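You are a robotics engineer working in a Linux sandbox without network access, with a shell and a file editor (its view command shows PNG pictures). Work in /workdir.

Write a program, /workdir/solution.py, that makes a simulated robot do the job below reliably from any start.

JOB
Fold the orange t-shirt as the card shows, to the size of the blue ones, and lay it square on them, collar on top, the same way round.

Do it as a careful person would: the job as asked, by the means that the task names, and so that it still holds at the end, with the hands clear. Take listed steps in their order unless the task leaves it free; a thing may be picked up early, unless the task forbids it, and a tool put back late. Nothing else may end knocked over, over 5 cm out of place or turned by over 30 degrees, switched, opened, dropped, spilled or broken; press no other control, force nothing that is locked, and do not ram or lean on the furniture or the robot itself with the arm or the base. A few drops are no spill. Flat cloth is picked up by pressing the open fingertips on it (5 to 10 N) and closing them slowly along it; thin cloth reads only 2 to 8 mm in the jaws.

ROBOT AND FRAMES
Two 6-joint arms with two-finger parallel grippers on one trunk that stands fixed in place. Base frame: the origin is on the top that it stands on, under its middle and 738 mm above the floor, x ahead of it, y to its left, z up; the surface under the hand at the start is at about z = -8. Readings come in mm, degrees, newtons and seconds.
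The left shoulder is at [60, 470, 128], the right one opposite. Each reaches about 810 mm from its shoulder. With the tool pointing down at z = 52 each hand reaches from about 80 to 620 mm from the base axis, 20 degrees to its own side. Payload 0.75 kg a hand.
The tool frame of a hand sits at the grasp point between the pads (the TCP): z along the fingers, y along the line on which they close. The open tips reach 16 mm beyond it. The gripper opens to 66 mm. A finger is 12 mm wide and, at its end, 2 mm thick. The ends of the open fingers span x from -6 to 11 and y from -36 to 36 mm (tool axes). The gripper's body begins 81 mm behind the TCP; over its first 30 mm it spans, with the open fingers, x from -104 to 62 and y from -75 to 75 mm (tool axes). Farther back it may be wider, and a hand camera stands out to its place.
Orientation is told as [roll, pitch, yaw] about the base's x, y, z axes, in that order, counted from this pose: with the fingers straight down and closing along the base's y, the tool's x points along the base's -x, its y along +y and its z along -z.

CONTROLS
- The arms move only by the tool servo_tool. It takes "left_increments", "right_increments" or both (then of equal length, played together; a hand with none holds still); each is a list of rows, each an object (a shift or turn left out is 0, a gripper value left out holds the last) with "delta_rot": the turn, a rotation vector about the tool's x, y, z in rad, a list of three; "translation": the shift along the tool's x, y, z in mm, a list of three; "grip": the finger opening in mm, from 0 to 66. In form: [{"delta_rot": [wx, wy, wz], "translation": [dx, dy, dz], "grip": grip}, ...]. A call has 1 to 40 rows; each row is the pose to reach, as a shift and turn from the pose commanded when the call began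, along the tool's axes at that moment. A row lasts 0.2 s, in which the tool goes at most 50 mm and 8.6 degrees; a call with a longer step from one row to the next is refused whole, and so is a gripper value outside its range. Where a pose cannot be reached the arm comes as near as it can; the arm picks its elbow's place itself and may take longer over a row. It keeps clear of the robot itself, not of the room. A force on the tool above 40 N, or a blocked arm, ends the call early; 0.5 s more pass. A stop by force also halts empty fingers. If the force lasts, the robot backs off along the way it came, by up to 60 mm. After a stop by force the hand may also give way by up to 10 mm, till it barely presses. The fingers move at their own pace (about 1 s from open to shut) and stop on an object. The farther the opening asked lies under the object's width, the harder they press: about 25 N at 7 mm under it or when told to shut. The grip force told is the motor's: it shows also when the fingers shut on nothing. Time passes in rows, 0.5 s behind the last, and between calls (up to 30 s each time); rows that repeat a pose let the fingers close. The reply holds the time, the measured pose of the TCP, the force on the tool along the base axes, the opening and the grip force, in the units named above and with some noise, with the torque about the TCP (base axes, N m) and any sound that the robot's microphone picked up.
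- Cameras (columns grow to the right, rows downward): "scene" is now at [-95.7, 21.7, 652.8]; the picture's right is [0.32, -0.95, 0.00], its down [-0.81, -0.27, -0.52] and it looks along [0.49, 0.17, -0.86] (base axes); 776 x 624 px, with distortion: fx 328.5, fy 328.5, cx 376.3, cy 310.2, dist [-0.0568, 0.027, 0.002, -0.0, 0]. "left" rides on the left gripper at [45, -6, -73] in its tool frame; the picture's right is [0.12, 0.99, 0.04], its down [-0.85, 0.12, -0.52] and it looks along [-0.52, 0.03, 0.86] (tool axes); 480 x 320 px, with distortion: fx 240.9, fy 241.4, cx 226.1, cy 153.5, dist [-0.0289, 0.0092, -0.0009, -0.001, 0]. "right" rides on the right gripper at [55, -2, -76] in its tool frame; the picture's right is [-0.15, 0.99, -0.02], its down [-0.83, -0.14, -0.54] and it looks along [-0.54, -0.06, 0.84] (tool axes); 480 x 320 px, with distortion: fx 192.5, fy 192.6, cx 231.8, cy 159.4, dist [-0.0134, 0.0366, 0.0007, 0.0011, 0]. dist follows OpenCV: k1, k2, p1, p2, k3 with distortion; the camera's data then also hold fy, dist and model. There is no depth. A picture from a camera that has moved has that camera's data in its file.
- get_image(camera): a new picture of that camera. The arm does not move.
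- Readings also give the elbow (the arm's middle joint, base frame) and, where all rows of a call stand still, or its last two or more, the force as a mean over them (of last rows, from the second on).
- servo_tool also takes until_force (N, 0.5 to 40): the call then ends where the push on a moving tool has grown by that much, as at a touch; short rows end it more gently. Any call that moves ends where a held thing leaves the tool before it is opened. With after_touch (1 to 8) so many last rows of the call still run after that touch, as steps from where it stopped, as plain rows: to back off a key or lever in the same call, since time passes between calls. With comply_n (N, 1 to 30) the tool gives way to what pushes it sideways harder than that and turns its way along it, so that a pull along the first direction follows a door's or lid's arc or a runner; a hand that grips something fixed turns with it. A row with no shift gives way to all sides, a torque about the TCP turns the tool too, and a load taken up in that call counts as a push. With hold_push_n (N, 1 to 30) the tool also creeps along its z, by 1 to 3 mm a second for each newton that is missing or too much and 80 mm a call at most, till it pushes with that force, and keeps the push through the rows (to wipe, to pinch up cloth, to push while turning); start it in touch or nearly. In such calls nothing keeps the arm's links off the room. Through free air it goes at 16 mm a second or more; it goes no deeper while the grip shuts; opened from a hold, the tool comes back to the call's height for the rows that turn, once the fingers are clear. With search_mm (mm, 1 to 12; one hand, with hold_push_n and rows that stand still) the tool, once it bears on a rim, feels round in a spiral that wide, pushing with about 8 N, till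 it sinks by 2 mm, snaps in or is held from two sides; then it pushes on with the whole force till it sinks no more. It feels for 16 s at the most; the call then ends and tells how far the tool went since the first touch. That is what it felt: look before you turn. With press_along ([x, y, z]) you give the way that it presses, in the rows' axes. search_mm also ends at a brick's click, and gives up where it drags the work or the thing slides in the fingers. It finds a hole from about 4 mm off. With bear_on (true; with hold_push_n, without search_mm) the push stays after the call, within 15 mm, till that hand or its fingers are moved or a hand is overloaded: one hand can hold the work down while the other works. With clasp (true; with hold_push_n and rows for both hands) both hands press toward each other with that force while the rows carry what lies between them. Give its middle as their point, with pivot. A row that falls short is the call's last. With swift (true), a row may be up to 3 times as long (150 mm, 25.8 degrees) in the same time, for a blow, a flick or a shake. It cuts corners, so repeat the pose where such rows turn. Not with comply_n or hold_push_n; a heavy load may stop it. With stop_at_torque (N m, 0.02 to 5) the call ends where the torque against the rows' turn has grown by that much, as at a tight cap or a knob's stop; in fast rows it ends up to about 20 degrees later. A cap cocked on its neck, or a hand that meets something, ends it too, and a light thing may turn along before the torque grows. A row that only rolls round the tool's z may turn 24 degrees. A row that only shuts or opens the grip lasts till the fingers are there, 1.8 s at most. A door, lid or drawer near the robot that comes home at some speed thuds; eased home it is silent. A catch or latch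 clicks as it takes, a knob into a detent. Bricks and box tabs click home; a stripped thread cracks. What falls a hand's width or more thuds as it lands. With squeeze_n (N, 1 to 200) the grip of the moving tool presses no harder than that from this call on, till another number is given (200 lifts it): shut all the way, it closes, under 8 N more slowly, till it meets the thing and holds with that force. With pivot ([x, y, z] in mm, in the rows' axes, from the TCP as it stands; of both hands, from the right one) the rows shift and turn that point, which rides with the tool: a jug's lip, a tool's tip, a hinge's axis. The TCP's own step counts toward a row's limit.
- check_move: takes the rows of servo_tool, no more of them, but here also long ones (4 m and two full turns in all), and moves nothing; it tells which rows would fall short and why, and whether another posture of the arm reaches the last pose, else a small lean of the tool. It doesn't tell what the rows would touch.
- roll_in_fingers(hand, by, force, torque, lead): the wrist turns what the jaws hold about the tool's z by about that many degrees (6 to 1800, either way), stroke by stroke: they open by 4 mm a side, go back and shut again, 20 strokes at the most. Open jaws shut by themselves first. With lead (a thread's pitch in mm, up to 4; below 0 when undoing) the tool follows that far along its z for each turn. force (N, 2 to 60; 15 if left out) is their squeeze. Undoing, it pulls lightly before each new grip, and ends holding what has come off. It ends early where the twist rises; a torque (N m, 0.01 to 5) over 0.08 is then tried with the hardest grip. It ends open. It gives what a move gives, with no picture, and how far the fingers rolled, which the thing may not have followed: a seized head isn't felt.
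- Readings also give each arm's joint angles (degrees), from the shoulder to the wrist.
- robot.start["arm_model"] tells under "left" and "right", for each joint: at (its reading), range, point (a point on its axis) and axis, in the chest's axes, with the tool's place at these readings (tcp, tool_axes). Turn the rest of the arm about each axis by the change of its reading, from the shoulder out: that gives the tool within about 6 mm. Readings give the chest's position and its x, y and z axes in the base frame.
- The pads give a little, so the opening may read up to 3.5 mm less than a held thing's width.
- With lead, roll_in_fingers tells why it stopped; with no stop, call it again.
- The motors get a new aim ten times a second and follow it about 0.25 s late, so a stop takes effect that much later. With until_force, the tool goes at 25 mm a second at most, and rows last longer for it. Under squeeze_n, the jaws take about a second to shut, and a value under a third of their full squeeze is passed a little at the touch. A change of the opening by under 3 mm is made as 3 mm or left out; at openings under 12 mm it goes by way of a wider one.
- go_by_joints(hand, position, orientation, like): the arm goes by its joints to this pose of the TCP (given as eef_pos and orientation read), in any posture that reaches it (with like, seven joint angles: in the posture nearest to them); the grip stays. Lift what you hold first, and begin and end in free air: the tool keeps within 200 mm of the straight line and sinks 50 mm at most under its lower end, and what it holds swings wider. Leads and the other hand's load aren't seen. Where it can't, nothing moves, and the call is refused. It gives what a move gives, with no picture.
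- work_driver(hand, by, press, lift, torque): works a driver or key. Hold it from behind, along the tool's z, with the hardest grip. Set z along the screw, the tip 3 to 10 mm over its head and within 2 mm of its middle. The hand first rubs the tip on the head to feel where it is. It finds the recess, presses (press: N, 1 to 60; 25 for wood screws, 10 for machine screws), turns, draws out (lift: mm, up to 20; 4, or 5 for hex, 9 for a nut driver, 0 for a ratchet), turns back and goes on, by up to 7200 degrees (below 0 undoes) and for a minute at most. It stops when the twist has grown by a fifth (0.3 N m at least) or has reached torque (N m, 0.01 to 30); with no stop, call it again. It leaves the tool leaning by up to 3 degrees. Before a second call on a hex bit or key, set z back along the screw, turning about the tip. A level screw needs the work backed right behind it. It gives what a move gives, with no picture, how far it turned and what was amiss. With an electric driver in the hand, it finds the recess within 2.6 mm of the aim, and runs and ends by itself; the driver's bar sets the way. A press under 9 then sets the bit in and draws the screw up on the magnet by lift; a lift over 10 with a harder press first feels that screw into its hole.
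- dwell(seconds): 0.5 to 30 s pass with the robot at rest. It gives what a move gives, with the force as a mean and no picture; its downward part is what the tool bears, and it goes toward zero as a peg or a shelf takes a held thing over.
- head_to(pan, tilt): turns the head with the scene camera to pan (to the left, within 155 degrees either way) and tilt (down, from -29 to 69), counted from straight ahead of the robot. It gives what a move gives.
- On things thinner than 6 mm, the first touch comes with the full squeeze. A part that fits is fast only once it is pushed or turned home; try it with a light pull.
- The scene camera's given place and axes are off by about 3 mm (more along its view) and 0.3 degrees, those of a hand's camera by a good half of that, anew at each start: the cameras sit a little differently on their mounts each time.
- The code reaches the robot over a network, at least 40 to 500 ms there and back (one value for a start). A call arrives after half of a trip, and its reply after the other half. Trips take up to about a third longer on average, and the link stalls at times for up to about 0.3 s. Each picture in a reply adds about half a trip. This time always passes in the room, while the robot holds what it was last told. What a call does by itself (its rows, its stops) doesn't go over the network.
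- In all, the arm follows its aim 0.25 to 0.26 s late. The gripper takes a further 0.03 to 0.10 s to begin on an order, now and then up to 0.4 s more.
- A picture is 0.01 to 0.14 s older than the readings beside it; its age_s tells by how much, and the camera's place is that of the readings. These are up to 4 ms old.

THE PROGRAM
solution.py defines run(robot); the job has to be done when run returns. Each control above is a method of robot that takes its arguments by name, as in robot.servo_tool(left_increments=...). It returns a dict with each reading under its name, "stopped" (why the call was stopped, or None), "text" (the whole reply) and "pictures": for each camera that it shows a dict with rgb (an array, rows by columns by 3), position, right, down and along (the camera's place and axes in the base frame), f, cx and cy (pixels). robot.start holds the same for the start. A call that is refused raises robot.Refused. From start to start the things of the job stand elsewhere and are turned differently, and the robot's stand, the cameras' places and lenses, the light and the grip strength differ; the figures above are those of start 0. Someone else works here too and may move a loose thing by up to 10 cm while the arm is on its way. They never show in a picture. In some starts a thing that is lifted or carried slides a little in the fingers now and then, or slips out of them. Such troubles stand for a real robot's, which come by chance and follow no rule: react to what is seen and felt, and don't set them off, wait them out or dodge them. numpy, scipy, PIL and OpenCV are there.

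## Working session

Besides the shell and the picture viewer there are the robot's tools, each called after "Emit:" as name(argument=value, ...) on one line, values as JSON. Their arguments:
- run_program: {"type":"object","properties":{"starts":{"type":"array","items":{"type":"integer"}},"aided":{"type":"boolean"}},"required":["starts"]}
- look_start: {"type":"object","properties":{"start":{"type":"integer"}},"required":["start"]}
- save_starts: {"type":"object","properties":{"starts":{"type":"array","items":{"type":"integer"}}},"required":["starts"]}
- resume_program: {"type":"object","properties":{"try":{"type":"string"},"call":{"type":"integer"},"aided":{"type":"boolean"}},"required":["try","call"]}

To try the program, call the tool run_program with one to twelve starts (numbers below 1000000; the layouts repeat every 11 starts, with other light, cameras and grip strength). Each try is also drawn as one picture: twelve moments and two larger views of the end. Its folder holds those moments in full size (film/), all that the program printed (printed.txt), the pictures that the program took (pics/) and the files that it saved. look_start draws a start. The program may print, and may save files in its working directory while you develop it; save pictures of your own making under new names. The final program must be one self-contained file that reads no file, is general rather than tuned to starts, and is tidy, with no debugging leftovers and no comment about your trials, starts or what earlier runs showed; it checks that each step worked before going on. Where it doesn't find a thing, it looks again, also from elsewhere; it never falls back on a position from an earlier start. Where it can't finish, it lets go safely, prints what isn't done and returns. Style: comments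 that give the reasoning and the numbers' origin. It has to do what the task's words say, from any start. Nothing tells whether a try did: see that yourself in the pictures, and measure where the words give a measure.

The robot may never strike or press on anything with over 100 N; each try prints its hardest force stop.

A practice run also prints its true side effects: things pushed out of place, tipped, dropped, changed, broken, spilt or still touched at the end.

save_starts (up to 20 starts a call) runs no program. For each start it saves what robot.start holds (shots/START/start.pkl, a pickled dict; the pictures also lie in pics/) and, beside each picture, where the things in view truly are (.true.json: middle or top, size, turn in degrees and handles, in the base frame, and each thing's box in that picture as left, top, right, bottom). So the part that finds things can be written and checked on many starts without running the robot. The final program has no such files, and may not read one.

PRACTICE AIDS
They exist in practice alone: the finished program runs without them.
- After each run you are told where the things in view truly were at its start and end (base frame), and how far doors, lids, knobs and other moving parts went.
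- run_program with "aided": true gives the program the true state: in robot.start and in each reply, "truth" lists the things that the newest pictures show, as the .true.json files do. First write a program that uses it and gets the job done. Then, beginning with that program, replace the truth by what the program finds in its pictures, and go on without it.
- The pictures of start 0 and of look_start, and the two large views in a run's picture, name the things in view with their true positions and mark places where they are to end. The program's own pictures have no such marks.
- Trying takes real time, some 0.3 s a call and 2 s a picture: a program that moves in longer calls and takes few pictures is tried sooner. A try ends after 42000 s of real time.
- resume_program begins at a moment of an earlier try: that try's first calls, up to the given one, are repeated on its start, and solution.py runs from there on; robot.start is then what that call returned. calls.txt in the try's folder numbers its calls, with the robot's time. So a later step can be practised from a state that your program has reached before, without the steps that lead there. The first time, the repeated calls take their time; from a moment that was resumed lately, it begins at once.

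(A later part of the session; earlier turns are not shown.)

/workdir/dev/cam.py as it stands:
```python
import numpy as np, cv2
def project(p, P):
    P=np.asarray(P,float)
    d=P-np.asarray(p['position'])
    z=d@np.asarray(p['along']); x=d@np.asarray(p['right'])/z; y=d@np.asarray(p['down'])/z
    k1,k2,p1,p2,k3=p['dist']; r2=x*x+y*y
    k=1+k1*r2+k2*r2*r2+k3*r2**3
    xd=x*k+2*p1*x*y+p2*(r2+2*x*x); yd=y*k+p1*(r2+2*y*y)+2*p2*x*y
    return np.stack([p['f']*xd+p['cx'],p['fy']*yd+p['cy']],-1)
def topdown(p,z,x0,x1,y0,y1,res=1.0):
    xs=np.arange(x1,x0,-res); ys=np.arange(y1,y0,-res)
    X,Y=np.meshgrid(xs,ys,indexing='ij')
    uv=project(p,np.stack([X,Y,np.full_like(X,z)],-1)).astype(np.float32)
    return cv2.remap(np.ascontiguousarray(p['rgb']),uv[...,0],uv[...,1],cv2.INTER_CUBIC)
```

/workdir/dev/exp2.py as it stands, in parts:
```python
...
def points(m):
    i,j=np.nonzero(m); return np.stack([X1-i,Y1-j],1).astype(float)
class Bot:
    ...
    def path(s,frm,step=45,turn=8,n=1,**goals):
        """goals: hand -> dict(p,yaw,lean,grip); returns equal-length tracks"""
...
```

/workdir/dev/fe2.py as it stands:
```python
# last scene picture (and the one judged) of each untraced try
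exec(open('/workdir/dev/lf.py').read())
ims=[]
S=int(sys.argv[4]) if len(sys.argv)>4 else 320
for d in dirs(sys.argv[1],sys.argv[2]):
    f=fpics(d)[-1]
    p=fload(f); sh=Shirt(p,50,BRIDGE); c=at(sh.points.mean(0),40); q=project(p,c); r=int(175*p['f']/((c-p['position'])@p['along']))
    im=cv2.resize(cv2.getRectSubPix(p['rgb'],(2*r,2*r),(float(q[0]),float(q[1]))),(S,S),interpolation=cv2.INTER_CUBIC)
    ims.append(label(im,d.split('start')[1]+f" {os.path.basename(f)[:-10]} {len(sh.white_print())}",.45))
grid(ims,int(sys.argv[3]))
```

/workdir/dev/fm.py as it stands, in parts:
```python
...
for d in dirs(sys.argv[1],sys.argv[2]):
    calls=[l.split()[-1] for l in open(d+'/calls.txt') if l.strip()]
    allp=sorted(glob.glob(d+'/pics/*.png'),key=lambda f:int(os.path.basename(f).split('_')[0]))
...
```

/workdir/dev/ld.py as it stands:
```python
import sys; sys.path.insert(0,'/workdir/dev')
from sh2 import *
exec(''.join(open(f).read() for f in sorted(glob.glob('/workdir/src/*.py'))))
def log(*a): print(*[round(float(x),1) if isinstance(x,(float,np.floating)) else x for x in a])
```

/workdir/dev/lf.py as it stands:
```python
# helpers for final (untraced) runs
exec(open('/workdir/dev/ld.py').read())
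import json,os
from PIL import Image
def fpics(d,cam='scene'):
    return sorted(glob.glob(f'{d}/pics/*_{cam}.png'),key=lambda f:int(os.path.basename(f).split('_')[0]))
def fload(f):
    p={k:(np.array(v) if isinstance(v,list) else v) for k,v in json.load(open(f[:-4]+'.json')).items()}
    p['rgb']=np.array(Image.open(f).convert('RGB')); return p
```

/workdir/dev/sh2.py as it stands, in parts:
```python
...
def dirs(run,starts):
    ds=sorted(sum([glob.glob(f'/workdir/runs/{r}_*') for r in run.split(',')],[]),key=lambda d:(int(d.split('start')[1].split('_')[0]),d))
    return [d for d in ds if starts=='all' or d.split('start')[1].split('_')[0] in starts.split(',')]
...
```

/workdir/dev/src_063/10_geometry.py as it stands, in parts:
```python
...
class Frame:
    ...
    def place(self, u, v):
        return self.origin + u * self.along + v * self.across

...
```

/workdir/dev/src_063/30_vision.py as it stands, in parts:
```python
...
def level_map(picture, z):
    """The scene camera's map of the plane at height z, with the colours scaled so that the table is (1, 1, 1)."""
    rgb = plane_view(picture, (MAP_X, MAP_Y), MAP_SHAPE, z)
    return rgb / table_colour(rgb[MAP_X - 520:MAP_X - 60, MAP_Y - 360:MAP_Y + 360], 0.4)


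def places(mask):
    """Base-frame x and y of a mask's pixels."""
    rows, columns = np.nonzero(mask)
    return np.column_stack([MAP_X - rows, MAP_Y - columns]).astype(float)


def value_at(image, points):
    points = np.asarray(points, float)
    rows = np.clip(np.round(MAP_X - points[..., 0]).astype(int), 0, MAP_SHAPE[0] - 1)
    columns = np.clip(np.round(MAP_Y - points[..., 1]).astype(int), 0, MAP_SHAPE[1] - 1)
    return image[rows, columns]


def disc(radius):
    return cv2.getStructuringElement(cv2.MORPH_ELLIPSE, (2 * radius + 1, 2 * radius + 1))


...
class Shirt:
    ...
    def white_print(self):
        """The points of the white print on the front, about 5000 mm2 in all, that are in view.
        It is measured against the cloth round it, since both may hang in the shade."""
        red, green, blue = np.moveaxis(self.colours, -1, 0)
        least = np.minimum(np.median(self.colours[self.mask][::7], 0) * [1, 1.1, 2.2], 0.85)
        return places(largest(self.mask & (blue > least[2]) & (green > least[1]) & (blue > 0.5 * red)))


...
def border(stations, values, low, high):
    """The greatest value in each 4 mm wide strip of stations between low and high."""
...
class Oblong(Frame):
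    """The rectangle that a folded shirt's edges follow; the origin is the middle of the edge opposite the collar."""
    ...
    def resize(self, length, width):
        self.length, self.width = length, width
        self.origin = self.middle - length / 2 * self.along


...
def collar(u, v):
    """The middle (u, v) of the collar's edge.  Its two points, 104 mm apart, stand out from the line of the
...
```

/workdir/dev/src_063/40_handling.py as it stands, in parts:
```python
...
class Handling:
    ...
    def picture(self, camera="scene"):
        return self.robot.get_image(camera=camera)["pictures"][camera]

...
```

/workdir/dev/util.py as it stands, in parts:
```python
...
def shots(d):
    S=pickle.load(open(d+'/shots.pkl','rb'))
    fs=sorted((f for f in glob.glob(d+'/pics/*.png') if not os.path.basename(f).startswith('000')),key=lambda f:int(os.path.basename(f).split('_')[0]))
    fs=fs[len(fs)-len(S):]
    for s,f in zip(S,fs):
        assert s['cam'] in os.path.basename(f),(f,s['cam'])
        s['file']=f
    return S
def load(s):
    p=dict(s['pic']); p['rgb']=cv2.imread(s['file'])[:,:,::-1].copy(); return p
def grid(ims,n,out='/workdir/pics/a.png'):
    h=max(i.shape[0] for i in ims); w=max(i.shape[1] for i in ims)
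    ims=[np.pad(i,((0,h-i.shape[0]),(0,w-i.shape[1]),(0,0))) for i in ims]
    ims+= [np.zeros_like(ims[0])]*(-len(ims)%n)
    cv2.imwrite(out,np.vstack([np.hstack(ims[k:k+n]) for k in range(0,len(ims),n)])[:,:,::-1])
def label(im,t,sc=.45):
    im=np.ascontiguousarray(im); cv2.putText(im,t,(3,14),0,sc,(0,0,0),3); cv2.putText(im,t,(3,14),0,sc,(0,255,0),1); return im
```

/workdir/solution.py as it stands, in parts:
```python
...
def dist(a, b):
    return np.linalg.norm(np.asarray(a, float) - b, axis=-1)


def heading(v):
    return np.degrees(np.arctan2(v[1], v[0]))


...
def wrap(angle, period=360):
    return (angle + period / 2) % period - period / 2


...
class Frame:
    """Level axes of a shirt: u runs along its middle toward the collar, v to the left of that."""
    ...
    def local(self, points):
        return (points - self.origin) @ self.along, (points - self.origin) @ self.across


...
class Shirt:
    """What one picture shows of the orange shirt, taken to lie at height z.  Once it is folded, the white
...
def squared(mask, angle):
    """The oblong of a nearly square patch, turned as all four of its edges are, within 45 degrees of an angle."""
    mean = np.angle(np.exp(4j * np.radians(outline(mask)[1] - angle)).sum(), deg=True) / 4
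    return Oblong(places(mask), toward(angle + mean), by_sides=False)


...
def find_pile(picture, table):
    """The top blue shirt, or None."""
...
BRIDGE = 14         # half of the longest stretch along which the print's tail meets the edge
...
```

```bash
cd /workdir; echo '{"115":-10,"116":-5,"117":-6,"118":-1,"119":-3,"120":-3,"121":-9,"122":-3,"123":-7,"124":-7,"125":-3}' > dev/zs.json; python3 dev/fm.py 063 all 4; cp pics/a.png pics/m063.png; python3 dev/fe2.py 063 all 4; cp pics/a.png pics/e063.png
```

```text
115 z  -10 pile 180x216 | size 171x218 | edges top +7 fold -5 left -2 right -7 | max out side +8 fold +4 | q85 183 box 188 | neck -1
116 z   -5 pile 182x214 | size 178x211 | edges top +2 fold -4 left +5 right -9 | max out side +7 fold +3 | q85 185 box 192 | neck -9
117 z   -6 pile 181x213 | size 184x212 | edges top -3 fold +1 left -1 right +4 | max out side +7 fold +4 | q85 187 box 189 | neck +9
118 z   -1 pile 179x215 | size 181x218 | edges top +4 fold -1 left +0 right +1 | max out side +12 fold +2 | q85 196 box 200 | neck +6
119 z   -3 pile 181x211 | size 167x206 | edges top -1 fold -4 left -4 right -9 | max out side +9 fold -1 | q85 177 box 183 | neck -4
120 z   -3 pile 178x209 | size 168x200 | edges top -8 fold -0 left -3 right -7 | max out side +9 fold +2 | q85 186 box 195 | neck -0
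121 z   -9 pile 180x216 | size 169x219 | edges top -4 fold +7 left -9 right -3 | max out side +4 fold +9 | q85 178 box 181 | neck +1
122 z   -3 pile 180x216 | size 170x218 | edges top -1 fold +4 left -4 right -5 | max out side +4 fold +7 | q85 174 box 186 | neck -10
123 z   -7 pile 180x215 | size 166x210 | edges top +4 fold -9 left -7 right -7 | max out side +4 fold -2 | q85 178 box 184 | neck +2
124 z   -7 pile 178x210 | size 172x215 | edges top +4 fold +1 left -2 right -4 | max out side +1 fold +8 | q85 172 box 178 | neck +1
125 z   -3 pile 177x212 | size 169x214 | edges top +7 fold -4 left -5 right -4 | max out side +4 fold -3 | q85 177 box 180 | neck -2
```

View /workdir/pics/m063.png

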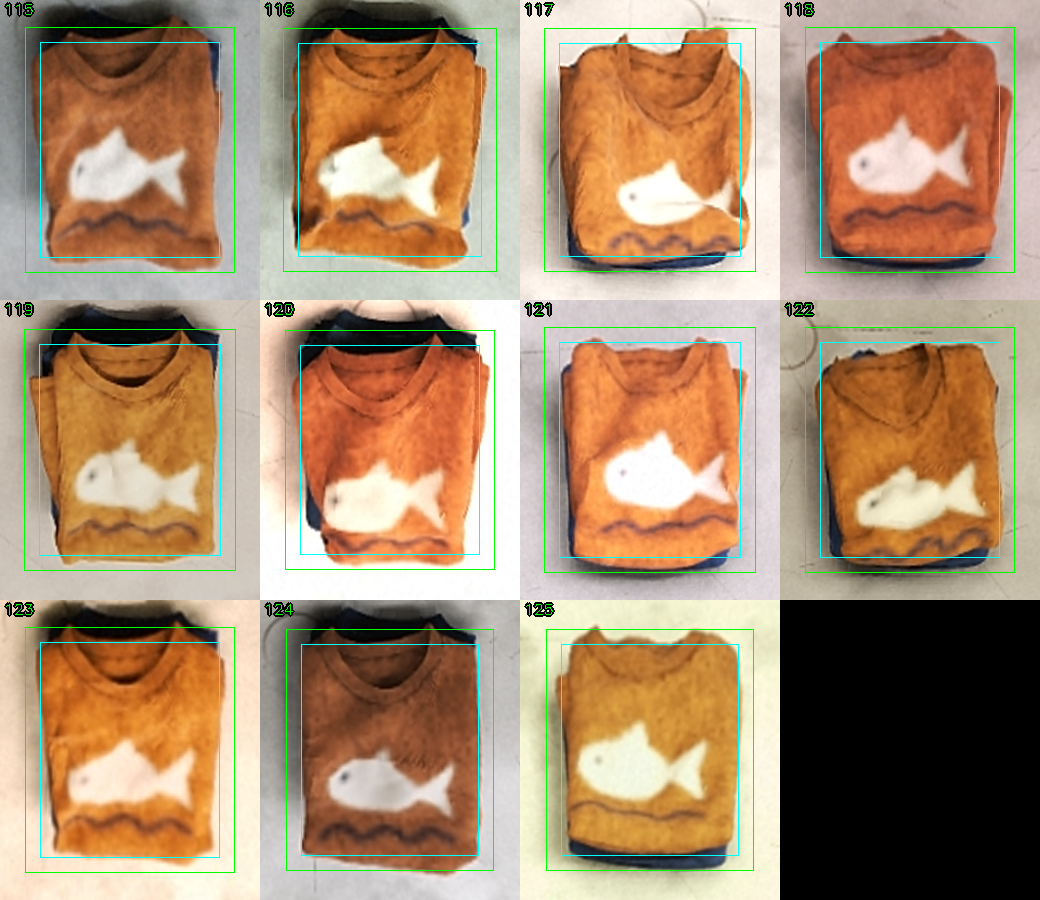

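View /workdir/pics/e063.png

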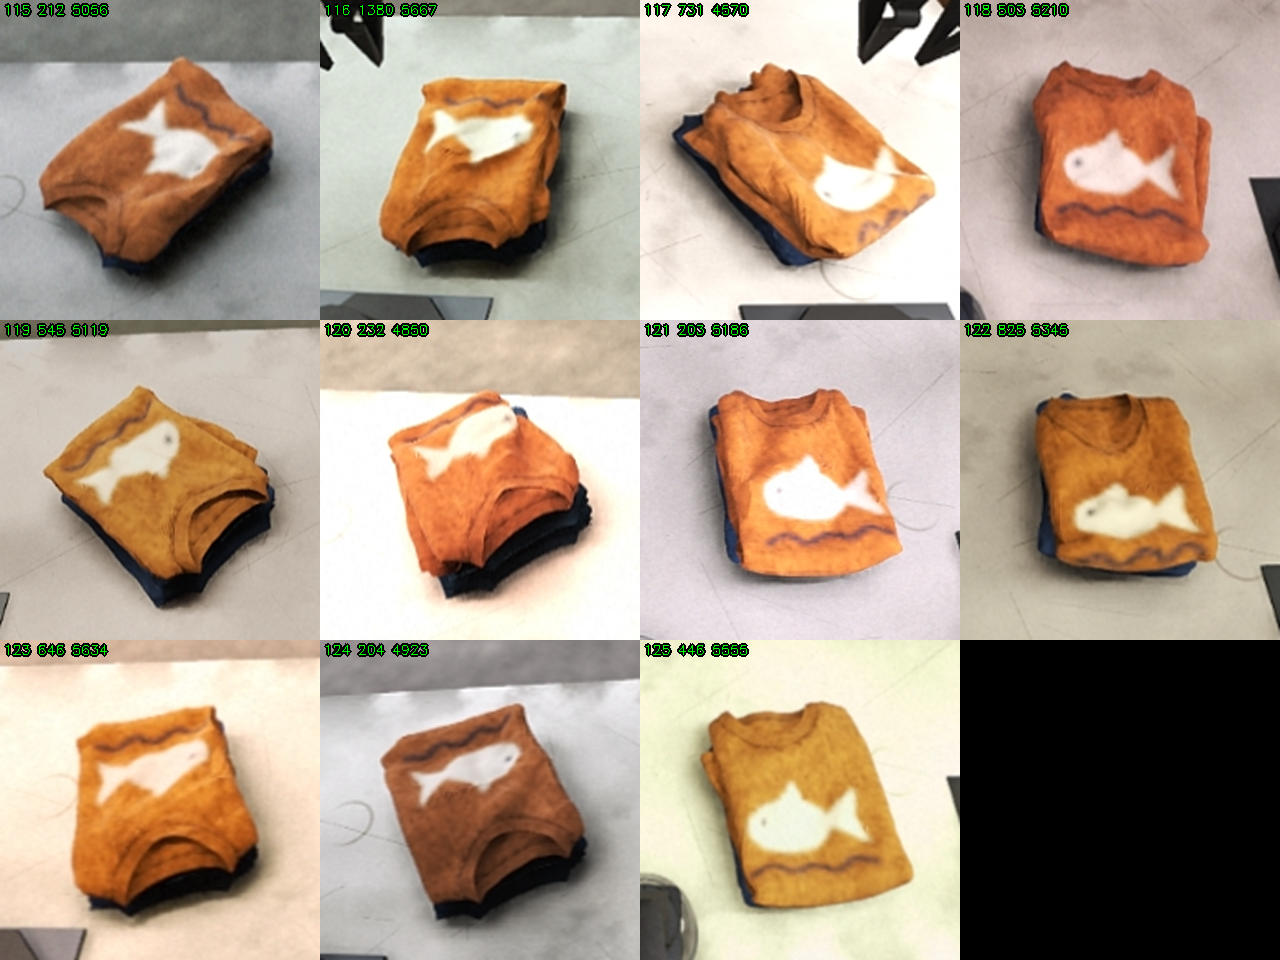

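```bash
cd /workdir; cat > /tmp/a.py <<'E'
exec(open('/workdir/dev/lf.py').read())
ZS=json.load(open('/workdir/dev/zs.json'))
T={'115':((357,276),(370,270),(288,338)),'116':((293,385),(316,412),(210,397)),'117':((310,-434),(326,-452),(410,-431)),
'118':((187,-200),(182,-202),(281,-209)),'119':((266,215),(289,206),(226,129)),'120':((422,362),(412,349),(342,291)),
'121':((224,-185),(230,-181),(321,-175)),'122':((262,-213),(266,-213),(352,-195)),'123':((297,303),(307,305),(211,265)),
'124':((337,285),(336,283),(253,225)),'125':((133,-166),(131,-167),(231,-148))}
for d in dirs('063','all'):
    k=d[-3:]; z=ZS[k]; fs=fpics(d); first=find_pile(fload(fs[2]),z); p=fload(fs[-1])
    m=Shirt(p,z+43,BRIDGE).mask&Shirt(p,z+58,BRIDGE).mask
    o=squared(m,heading(first.along)); u,v=o.local(o.points)
    b0,b1,neck=map(np.array,T[k]); fr=Frame(b1,o.along); U,V=fr.local(o.points)
    print(k,f'blue {first.width:.0f}x{first.length:.0f} orange {o.width:.0f}x{o.length:.0f} turn {wrap(heading(o.along)-heading(first.along)):+.0f} | out of own sides {abs(v).max()-o.width/2:.0f} fold {-u.min():.0f} top {u.max()-o.length:.0f} | beyond true blue side {abs(V).max()-first.width/2:+.0f} centre u,v {np.round(fr.local(o.middle))} | true neck u,v {np.round(fr.local(neck))} | pile moved {dist(b0,b1):.0f}')
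E
python3 /tmp/a.py; cmp solution.py dev/final_063.py && cmp solution.py runs/063_start125/solution.py && echo same
```

```text
115 blue 180x216 orange 173x216 turn +5 | out of own sides 3 fold 10 top 4 | beyond true blue side +3 centre u,v [ 2. -3.] | true neck u,v [106.  -5.] | pile moved 14
116 blue 182x214 orange 179x212 turn +2 | out of own sides 3 fold 9 top 11 | beyond true blue side +6 centre u,v [ 3. -4.] | true neck u,v [107.   5.] | pile moved 35
117 blue 181x213 orange 190x203 turn +6 | out of own sides 6 fold 4 top 8 | beyond true blue side +19 centre u,v [-9. -8.] | true neck u,v [ 81. -30.] | pile moved 24
118 blue 179x215 orange 176x203 turn +1 | out of own sides 14 fold 3 top 16 | beyond true blue side +9 centre u,v [-11.  -4.] | true neck u,v [98. 14.] | pile moved 5
119 blue 181x211 orange 165x210 turn -3 | out of own sides 5 fold 2 top 11 | beyond true blue side -2 centre u,v [-2.  1.] | true neck u,v [99. -3.] | pile moved 25
120 blue 178x209 orange 169x205 turn -6 | out of own sides 10 fold 7 top 18 | beyond true blue side +5 centre u,v [-3. -0.] | true neck u,v [90.  9.] | pile moved 16
121 blue 180x216 orange 170x205 turn +0 | out of own sides 4 fold 2 top 11 | beyond true blue side +3 centre u,v [-20.  -4.] | true neck u,v [91.  1.] | pile moved 7
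122 blue 180x216 orange 166x202 turn -1 | out of own sides 4 fold 4 top 5 | beyond true blue side -1 centre u,v [-8.  1.] | true neck u,v [86. 17.] | pile moved 4
123 blue 180x215 orange 167x213 turn +1 | out of own sides 11 fold 9 top 13 | beyond true blue side +5 centre u,v [ 2. -4.] | true neck u,v [104.   6.] | pile moved 10
124 blue 178x210 orange 169x221 turn +0 | out of own sides 5 fold 7 top 14 | beyond true blue side +1 centre u,v [-3.  1.] | true neck u,v [101.  12.] | pile moved 2
125 blue 177x212 orange 172x209 turn +2 | out of own sides 11 fold 2 top 8 | beyond true blue side +11 centre u,v [-3.  3.] | true neck u,v [102.   1.] | pile moved 2
same
```

View /workdir/runs/063_start117/film.png

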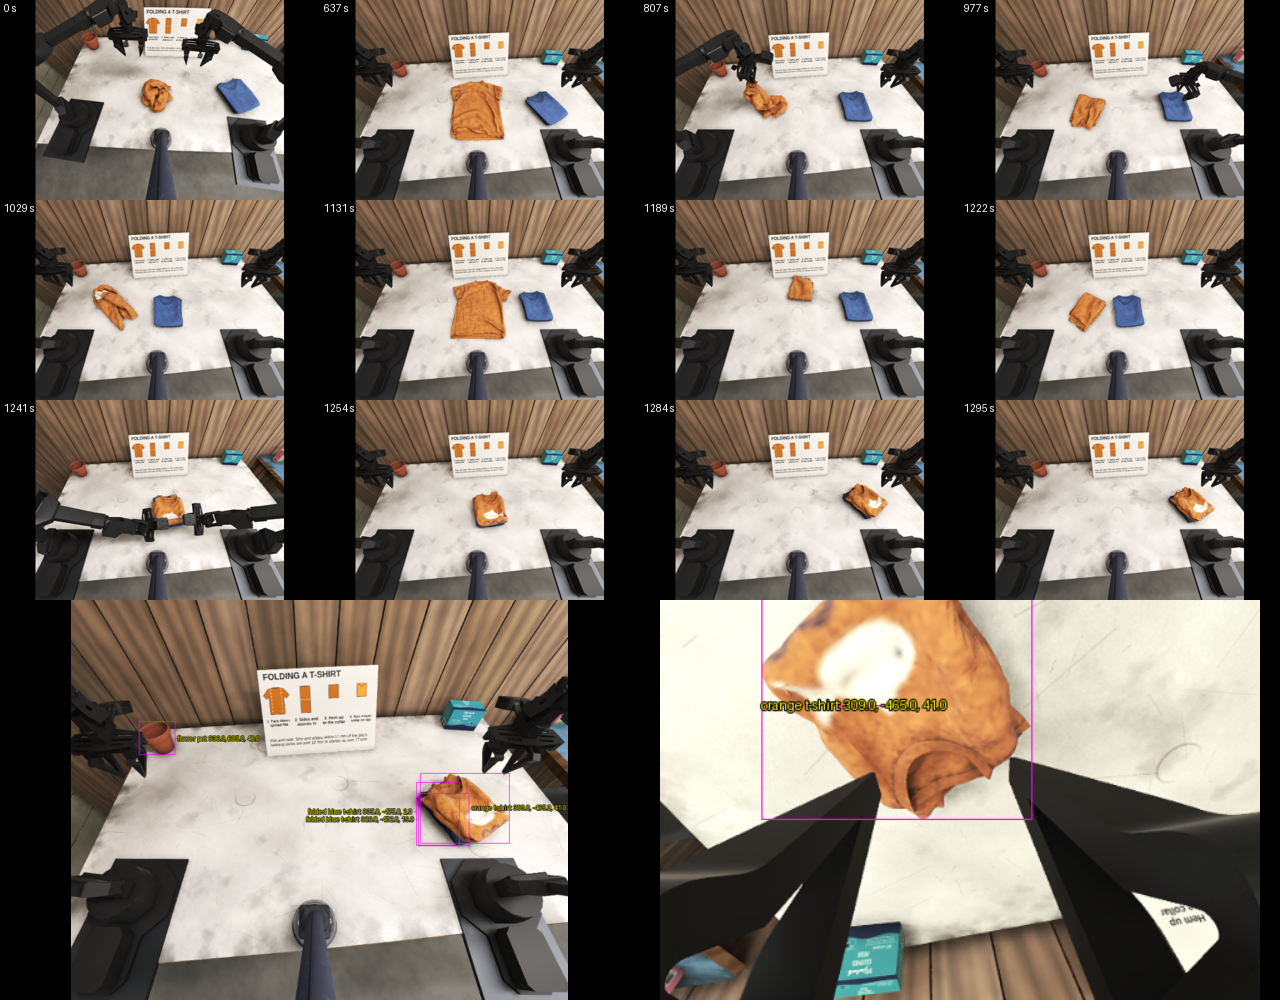

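```bash
cd /workdir; cat dev/ol.py; sed -n 1,60p dev/util.py | cut -c1-220; for r in $(ls runs | grep -v mock | cut -d_ -f1 | sort -u | tail -32); do echo -n "$r:$(cat runs/${r}_*/log.txt runs/${r}_*/printed.txt 2>/dev/null | grep -c judge) "; done
```

```text
# outlines of blue (before) and orange (after release) in the pile's frame
exec(open('/workdir/dev/ld.py').read())
ims=[]
for d in dirs(sys.argv[1],sys.argv[2]):
    S=[s for s in shots(d) if s['cam']=='scene']
    for k,b in enumerate(S):
        if 'unmoved' in b['tag'] or not (('fit' in b['tag'] or 'judge' in b['tag']) and not air(b) and min(v[-1] for v in b['st'].values())>5): continue
        a=[s for s in S[:k] if 'see_pile' in s['tag']][-1]
        pile=find_pile(load(a),a['z']); p=load(b)
        m=Shirt(p,b['z']+42).mask&Shirt(p,b['z']+58).mask
        K=1.15; uu,vv=np.meshgrid(250-np.arange(int(290*K))/K,130-np.arange(int(260*K))/K,indexing='ij')
        P=pile.origin+uu[...,None]*pile.along+vv[...,None]*pile.across
        px=project(p,np.dstack([P,np.full(uu.shape,b['z']+58)])).astype(np.float32); im=cv2.remap(p['rgb'],px[...,0],px[...,1],cv2.INTER_CUBIC)
        for mm,col in ((pile_patch(load(a),a['z'],False),(0,0,255)),(m,(255,0,0))):
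            cv2.drawContours(im,cv2.findContours(value_at(mm,P).astype(np.uint8),0,1)[0],-1,col,1)
        for T,col in ((b['B'],(0,255,255)),(b['T'],(255,255,0))):
            for q in (T['corners']+[T.get('neck',T['centre'])] if T else []):
                u,v=pile.local(np.array(q[:2])); cv2.circle(im,(int((130-v)*K),int((250-u)*K)),3,col,-1)
        ims.append(label(im,d.split('start')[1]+f" #{b['n']} h{heading(pile.along):.0f} {pile.width:.0f}x{pile.length:.0f}",.45))
grid(ims,5)
import pickle,glob,cv2,numpy as np,json,sys,os
sys.path.insert(0,'/workdir/dev')
from cam import *
from scipy.spatial.transform import Rotation as Rot
np.set_printoptions(precision=1,suppress=True,linewidth=200)
DOWN=np.diag([-1.,1.,-1.])
def rpy(r=0,p=0,y=0): return Rot.from_euler('xyz',[r,p,y],degrees=True).as_matrix()@DOWN
def shots(d):
    S=pickle.load(open(d+'/shots.pkl','rb'))
    fs=sorted((f for f in glob.glob(d+'/pics/*.png') if not os.path.basename(f).startswith('000')),key=lambda f:int(os.path.basename(f).split('_')[0]))
    fs=fs[len(fs)-len(S):]
    for s,f in zip(S,fs):
        assert s['cam'] in os.path.basename(f),(f,s['cam'])
        s['file']=f
    return S
def load(s):
    p=dict(s['pic']); p['rgb']=cv2.imread(s['file'])[:,:,::-1].copy(); return p
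def grid(ims,n,out='/workdir/pics/a.png'):
    h=max(i.shape[0] for i in ims); w=max(i.shape[1] for i in ims)
    ims=[np.pad(i,((0,h-i.shape[0]),(0,w-i.shape[1]),(0,0))) for i in ims]
    ims+= [np.zeros_like(ims[0])]*(-len(ims)%n)
    cv2.imwrite(out,np.vstack([np.hstack(ims[k:k+n]) for k in range(0,len(ims),n)])[:,:,::-1])
def label(im,t,sc=.45):
    im=np.ascontiguousarray(im); cv2.putText(im,t,(3,14),0,sc,(0,0,0),3); cv2.putText(im,t,(3,14),0,sc,(0,255,0),1); return im
031:0 032:0 033:0 034:0 035:0 036:0 037:0 038:0 039:0 040:0 041:0 042:0 043:0 044:0 045:0 046:0 047:0 048:0 049:0 050:0 051:2 052:2 053:0 054:14 055:20 056:36 057:2 058:32 059:57 061:32 062:0 063:0 
```

```bash
cd /workdir; cat > dev/jset.py <<'E'
# collects all judged pictures with their piles (and the true neck where known)
exec(open('/workdir/dev/lf.py').read())
out=[]
for d in dirs('054,055,056,058,059,061','all'):
    try: S=[s for s in shots(d) if s['cam']=='scene']
    except Exception as e: continue
    sp=[s for s in S if 'see_pile' in s['tag']]
    for k,b in enumerate(S):
        if 'unmoved' in b['tag'] or not ('judge' in b['tag'] and min(v[-1] for v in b['st'].values())>5): continue
        a=[s for s in S[:k] if 'see_pile' in s['tag']][-1]
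        pile=find_pile(load(a),a['z']); f=find_pile(load(sp[0]),a['z']); pile.resize(f.length,f.width)
        out.append(dict(name=d.split('runs/')[1].replace('start','')+f"#{b['n']}",p=load(b),z=b['z'],pile=vars(pile),neck=b['T']['neck'] if b.get('T') else None))
ZS=json.load(open('/workdir/dev/zs.json')); ZS.update({'103':-6,'104':-5,'105':-8,'106':-11,'108':-1,'109':-6,'110':-12,'111':-5,'112':-10,'113':-10,'114':-7})
for d in dirs('062,063','all'):
    if d[-3:] not in ZS: continue
    calls=[l.split()[-1] for l in open(d+'/calls.txt') if l.strip()]
    allp=sorted(glob.glob(d+'/pics/*.png'),key=lambda f:int(os.path.basename(f).split('_')[0]))
    gi=[i for i,c in enumerate(calls) if c=='get_image']; allp=allp[-len(gi):]; z=ZS[d[-3:]]
    f=find_pile(fload(fpics(d)[2]),z)
    for k in range(3,len(gi)-1):
        if 'scene' not in allp[k]: continue
        j=k
        while j>0 and 'scene' in allp[j]: j-=1
        if not 3<=k-j<=5 or j<3: continue
        q=json.load(open(allp[j][:-4]+'.json')); q2=json.load(open(allp[j-1][:-4]+'.json'))
        if 'scene' in allp[j-1] or abs(q['position'][1]+q2['position'][1])/2<120 or abs(q['position'][0]-q2['position'][0])>160: continue
        if out[-1]['name'].startswith(d.split('runs/')[1].replace('start','')+f'#{j}'): continue
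        pile=find_pile(fload(allp[j-3]),z)
        if pile is None or abs(pile.middle[1])>130: continue
        pile.resize(f.length,f.width); p=fload(allp[k]); col=level_map(p,z+43); sh=Shirt(p,z+43,BRIDGE)
        ring=[pile.place(u,v) for u in range(-20,260,10) for v in (-170,-150,150,170)]
        if not sh.area or dist(sh.points.mean(0),pile.middle)>50 or (value_at(col.mean(2),ring)<0.35).sum()>3: continue
        out.append(dict(name=d.split('runs/')[1].replace('start','')+f'#{j}',p=p,z=z,pile=vars(pile),neck=None))
pickle.dump(out,open('/tmp/jset.pkl','wb')); print(len(out),sum(o['neck'] is not None for o in out),[o['name'] for o in out[-45:]])
E
time python3 dev/jset.py
```

```text
124 43 ['061_102#288', '062_103#41', '062_104#97', '062_104#143', '062_105#39', '062_106#46', '062_108#76', '062_108#134', '062_108#216', '062_108#262', '062_108#341', '062_109#160', '062_110#44', '062_111#41', '062_112#108', '062_112#157', '062_113#40', '062_113#97', '062_114#76', '062_114#123', '063_115#44', '063_116#42', '063_116#183', '063_116#228', '063_116#341', '063_116#393', '063_117#113', '063_117#158', '063_117#197', '063_118#41', '063_118#133', '063_119#89', '063_119#146', '063_120#50', '063_121#44', '063_122#44', '063_122#95', '063_122#149', '063_122#191', '063_122#235', '063_123#129', '063_123#171', '063_124#43', '063_125#66', '063_125#112']
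real	1m25.136s
user	1m12.706s
sys	0m11.584s
```

```bash
cd /workdir; cat > /tmp/prep.py <<'E'
exec(open('/workdir/dev/lf.py').read())
J=pickle.load(open('/tmp/jset.pkl','rb')); out=[]
for o in J:
    pile=Oblong.__new__(Oblong); pile.__dict__.update(o['pile'])
    sh=Shirt(o['p'],o['z']+43,BRIDGE); u,v=pile.local(sh.points); top,neck=collar(u,v)
    U,V=pile.local(places(sh.mask&Shirt(o['p'],o['z']+58,BRIDGE).mask))
    l,r=[np.median(border(U,s*V,25,top-35)) for s in (1,-1)]
    w=sh.white_print(); wv=pile.local(w)[1] if len(w) else np.zeros(1)
    uu,vv=np.meshgrid(np.arange(250,-20,-1.),np.arange(130,-131,-1.),indexing='ij')
    P=pile.origin+uu[...,None]*pile.along+vv[...,None]*pile.across
    tp=np.maximum(border(v, u, -120, 120), u.max() - 60)
    out.append(dict(name=o['name'],top=top,neck=neck,mid=(l-r)/2,pr=(wv.max()+wv.min())/2,prm=wv.mean(),n=len(w),tp=tp,true=None if o['neck'] is None else pile.local(np.array(o['neck'][:2]))[1],col=value_at(sh.colours,P),mask=value_at(sh.mask,P)))
pickle.dump(out,open('/tmp/jp.pkl','wb'))
E
python3 /tmp/prep.py; cat > /tmp/b.py <<'E'
exec(open('/workdir/dev/lf.py').read())
J=pickle.load(open('/tmp/jp.pkl','rb')); ims=[]; E=[]
def rib(o):
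    light=np.log(o['col'].sum(2)+.05).astype(np.float32)
    shade=np.minimum(cv2.morphologyEx(light,cv2.MORPH_BLACKHAT,disc(5)),.15)*(ndimage.distance_transform_edt(o['mask'])>4)
    shade=cv2.GaussianBlur(shade,(0,0),2)
    t=np.radians(np.arange(-75,76,5)); best=[]
    for v0,depth in itertools.product(range(-44,45,2),range(20,80,3)):
        u=o['top']-depth*np.cos(t); v=v0+52*np.sin(t)
        best.append((shade[np.clip(np.round(250-u).astype(int),0,269),np.round(130-v).astype(int)].mean(),v0,depth))
    return max(best)
for o in J:
    s,v0,dp=rib(o); o['rib']=v0
    if o['true'] is not None and o['n']>3500: E.append([o['neck']-o['true'],v0-o['true'],o['pr']-o['true'],np.median([o['neck'],v0,o['pr']])-o['true']])
    im=np.clip(o['col']*230,0,255).astype(np.uint8)[:200].copy()
    for v,c,y in ((o['neck'],(0,0,255),8),(v0,(0,255,0),16),(o['true'],(255,0,255),24),(o['mid'],(0,0,0),32)):
        if v is not None: cv2.circle(im,(int(130-v),int(250-o['top'])+y-8),3,c,-1)
    if o['n']>3500 and (abs(v0-o['neck'])>8 or abs(v0-o['mid'])>17): ims.append(label(cv2.resize(im,None,fx=.8,fy=.8),o['name'],.4))
E=np.array(E); print(E.T, E.mean(0),E.std(0),abs(E).max(0),len(ims)); grid(ims[:36],6)
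E
python3 /tmp/b.py
```

```text
[[ -1.5   6.4  -7.5  -2.9   3.3  -0.4   3.7  -8.1   4.4  -0.   -6.7  -6.1 -10.3  -1.4  -1.9  -9.2  -5.6 -10.1  -7.2 -51.7  -1.7   3.6  -1.7   4.7   5.1  -8.3  -7.9  -0.   -1.4   2.   -2.7  -5.5
   -7.4  -8.1   4.4 -30.8   2.6  -0.7  -5.    8.    5.   -1.5]
 [ -5.5   0.4   6.5   5.1  -0.7  13.6  -2.3  -4.1   6.4  -8.   -0.7  11.9 -12.3   4.6  -3.9   6.8  -9.6  -8.1   8.8 -27.7  14.3 -16.4  -7.7   4.7   5.1 -10.3   0.1   4.    6.6   4.   -2.7  12.5
   10.6  -8.1  -1.6  -8.8  12.6   1.3   1.   -0.   19.    6.5]
 [ -8.9  14.5 -12.5   1.6  -2.7  -5.   -6.7  -0.2  10.4  -8.5 -13.8   3.8  -2.5 -15.5  -6.9  -8.4   3.4  -9.9  -7.3 -54.7 -13.7   4.6   8.4   3.4   3.9 -19.1 -21.2  -1.3 -12.4  24.   -7.8  -3.2
   -6.2  -7.6   7.5 -24.8  15.9 -14.  -19.    5.5  15.4   4.3]
 [ -5.5   6.4  -7.5   1.6  -0.7  -0.4  -2.3  -4.1   6.4  -8.   -6.7   3.8 -10.3  -1.4  -3.9  -8.4  -5.6  -9.9  -7.2 -51.7  -1.7   3.6  -1.7   4.7   5.1 -10.3  -7.9  -0.   -1.4   4.   -2.7  -3.2
   -6.2  -8.1   4.4 -24.8  12.6  -0.7  -5.    5.5  15.4   4.3]] [-3.8  0.7 -4.5 -3.1] [10.   9.2 13.3 10.3] [51.7 27.7 54.7 51.7] 61
```

View /workdir/pics/a.png

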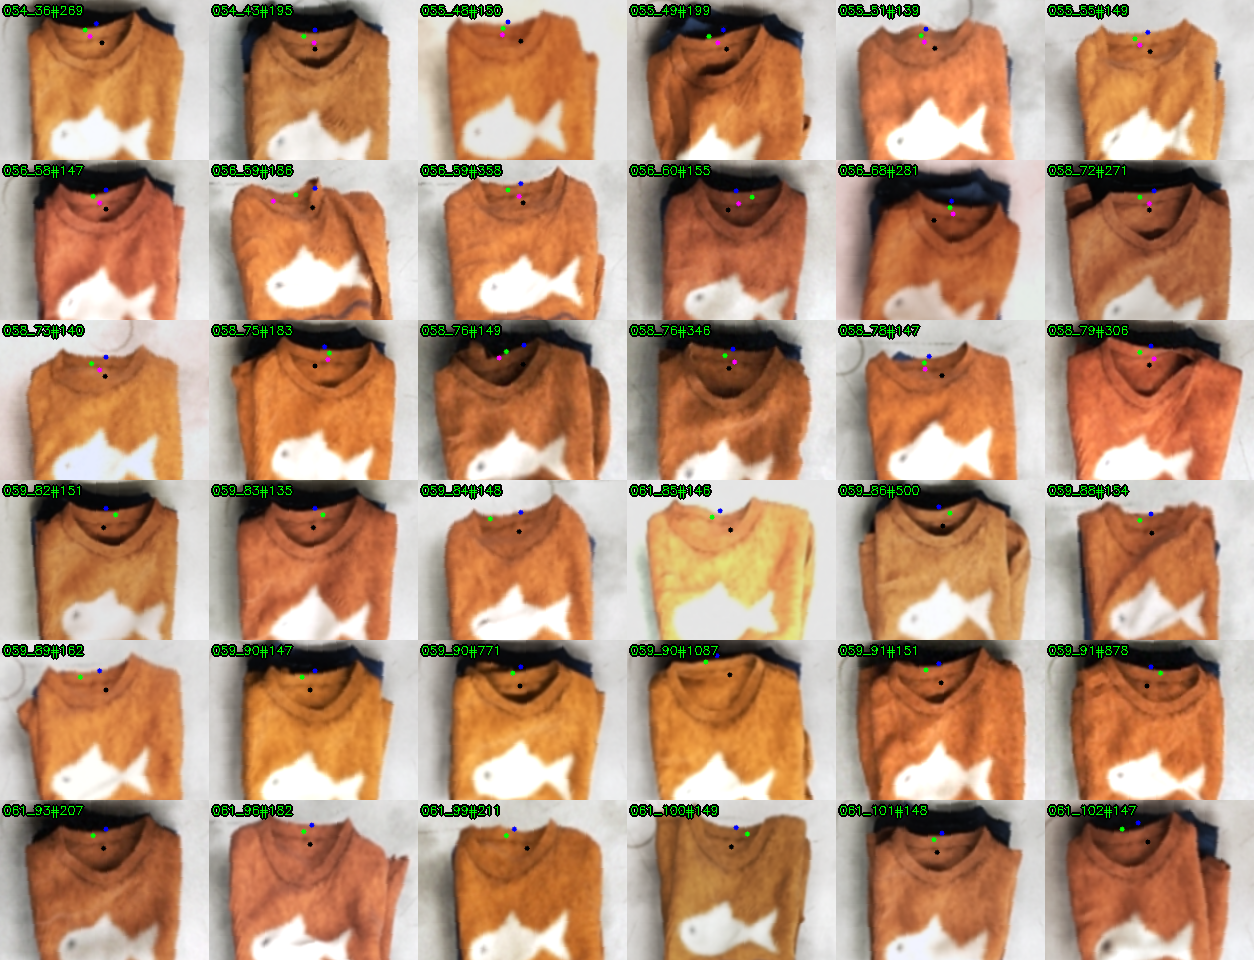

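```bash
cd /workdir; cat > /tmp/b.py <<'E'
exec(open('/workdir/dev/lf.py').read())
J=pickle.load(open('/tmp/jp.pkl','rb')); J=[o for o in J if o['n']>3500]
for o in J:
    if o['name']=='063_117#197': o['true']=-24
    if o['name']=='063_122#235': o['true']=16
def est(o,pull,both,slack,cap,pr):
    top=o['tp']; peaks = np.minimum(np.subtract(*(ndimage.gaussian_filter1d(top, blur, mode="nearest") for blur in (1, 4))), cap)
    if slack: peaks=(peaks+ndimage.maximum_filter1d(peaks,3))/2 if slack==1 else ndimage.maximum_filter1d(peaks,3)
    off=np.arange(-34,35,4); a,b=peaks[8:26],peaks[34:52]
    return off[np.argmax(a+b+both*np.minimum(a,b)-((off-pr*o['pr'])/pull)**2)]
T=[o for o in J if o['true'] is not None and o['name']!='056_59#186']
R=[]
for P in itertools.product((14,20,28,40),(0,1,3),(0,1,2),(1.5,2.5,4,6),(0,.5,1)):
    e=np.array([est(o,*P)-o['true'] for o in T]); R.append((round(float(np.sqrt((e**2).mean())),1),P,np.round(np.sort(abs(e))[-4:]).tolist()))
R.sort()
for r in R[:14]: print(r)
print([r for r in R if r[1][4]==0][:5]); print([r for r in R if r[1]==(14,0,0,2.5,0)])
print(np.sort([o['true']-o['mid'] for o in T]))
for o in T:
    if abs(o['true']-o['mid'])>15: print(o['name'],np.array([o['true'],o['neck'],o['pr'],o['prm'],est(o,*R[0][1])])-o['mid'])
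print(np.sort([o['prm']-o['mid'] for o in J]))
E
python3 /tmp/b.py
```

```text
(5.8, (14, 1, 1, 4, 0.5), [8.0, 10.0, 10.0, 26.0])
(5.9, (20, 0, 1, 4, 0.5), [10.0, 10.0, 11.0, 26.0])
(6.3, (14, 1, 0, 4, 1), [10.0, 10.0, 11.0, 30.0])
(6.3, (20, 0, 0, 4, 0.5), [10.0, 10.0, 11.0, 30.0])
(6.3, (20, 0, 0, 4, 1), [10.0, 10.0, 11.0, 30.0])
(6.4, (14, 1, 0, 4, 0.5), [10.0, 10.0, 11.0, 30.0])
(6.4, (20, 0, 1, 4, 1), [10.0, 10.0, 11.0, 30.0])
(6.5, (14, 0, 0, 6, 0.5), [10.0, 10.0, 23.0, 26.0])
(6.5, (14, 1, 1, 4, 1), [10.0, 10.0, 11.0, 30.0])
(6.5, (14, 3, 1, 4, 1), [10.0, 10.0, 11.0, 30.0])
(6.6, (14, 0, 1, 6, 0.5), [10.0, 11.0, 23.0, 26.0])
(6.9, (14, 0, 1, 6, 1), [10.0, 15.0, 19.0, 30.0])
(6.9, (14, 1, 2, 4, 1), [9.0, 10.0, 10.0, 26.0])
(6.9, (14, 3, 2, 4, 1), [10.0, 10.0, 10.0, 26.0])
[(7.3, (14, 1, 1, 6, 0), [10.0, 19.0, 25.0, 26.0]), (7.6, (14, 0, 1, 6, 0), [10.0, 23.0, 25.0, 26.0]), (7.7, (14, 1, 1, 4, 0), [10.0, 10.0, 26.0, 34.0]), (7.8, (20, 0, 1, 4, 0), [10.0, 11.0, 26.0, 34.0]), (8.3, (14, 1, 0, 6, 0), [19.0, 25.0, 26.0, 27.0])]
[(9.3, (14, 0, 0, 2.5, 0), [10.0, 26.0, 30.0, 31.0])]
[-23.8 -21.2 -16.  -13.7 -12.7 -12.7 -11.3  -9.6  -8.3  -7.5  -7.2  -6.2  -6.1  -3.7  -3.5  -3.2  -2.8  -2.1  -0.6  -0.4   0.    0.1   1.    1.6   3.8   4.    4.4   4.8   6.6   6.9   7.1   7.7   9.1
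  10.7  12.4  12.8  12.8  14.2  14.6  15.6  21.6  23.6  30.6]
055_48#150 [23.6 16.9  9.9 14.6 20.9]
056_68#281 [-23.8 -21.7   0.2   3.3 -25.7]
058_75#183 [-16.  -11.6  -8.5  -5.7 -11.6]
058_76#149 [30.6 -0.2  5.8  8.6 31.8]
058_78#147 [21.6 16.6  2.6  3.4 20.6]
063_117#197 [-21.2   8.8 -21.8 -12.7 -19.2]
063_122#235 [ 15.6 -10.4 -10.9  -7.7 -10.4]
[-21.4 -17.8 -13.7 -12.7 -11.1  -8.7  -8.7  -8.2  -7.7  -6.4  -6.2  -6.2  -6.1  -5.9  -5.9  -5.8  -5.7  -5.5  -5.5  -5.2  -4.9  -4.9  -4.7  -4.5  -4.3  -4.1  -3.3  -3.2  -3.   -3.   -3.   -2.9  -2.6
  -2.4  -1.8  -1.7  -1.6  -1.5  -1.3  -0.9  -0.8  -0.6  -0.4  -0.1  -0.1   0.    0.2   0.3   0.3   0.3   0.4   0.4   0.5   0.5   0.5   0.7   0.8   1.    1.2   1.2   1.3   1.3   1.6   1.8   1.9   2.1
   2.4   2.6   2.7   3.2   3.2   3.3   3.3   3.4   4.1   4.2   4.2   4.3   4.5   4.6   4.6   4.7   5.    5.2   5.3   5.9   6.2   6.7   6.7   7.    7.    7.    7.3   7.4   7.7   7.9   7.9   7.9   8.
   8.2   8.5   8.6   8.9   8.9   9.6   9.7  10.1  11.   11.2  11.9  12.3  12.3  12.5  12.7  13.2  14.5  14.6  16.2  16.5  17.1  19.5]
```

```bash
cd /workdir; cmp solution.py runs/063_start125/solution.py && echo "solution.py is the file that ran"; python3 -m py_compile solution.py && grep -nciE '#DEV|truth|open\(|pickle|TODO|trial' solution.py; grep -n "^import\|^from\|print(" solution.py
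```

```text
solution.py is the file that ran
0
9:import itertools
10:from collections import namedtuple
11:from contextlib import suppress
13:import cv2
14:import numpy as np
15:from scipy import ndimage
16:from scipy.spatial import cKDTree
17:from scipy.spatial.transform import Rotation
422:    def white_print(self):
583:        white = shirt.white_print()    # it shows elsewhere than on the chest where a flap of a face-down shirt is turned up
1244:        if len(self.look(270).white_print()) > 2500:    # hanging, the whole print covers 10000 mm2 of the map
1289:            if shirt.area > 120000 and abs(heading(pattern.along)) < 20 and len(shirt.white_print()) < 300:
1560:                  "its front is not smooth": (4200 - len(shirt.white_print())) / 100}
1596:                print(f"Folding again, because {trouble}.")
1603:        if self.stacked and len(self.look(PILE_HEIGHT + 15, BRIDGE).white_print()) < 3500:
1614:            print(f"Not done: the orange shirt does not lie neatly on the pile: {why}.")
1620:        print(f"Not done: {undone}: {trouble}.")
```

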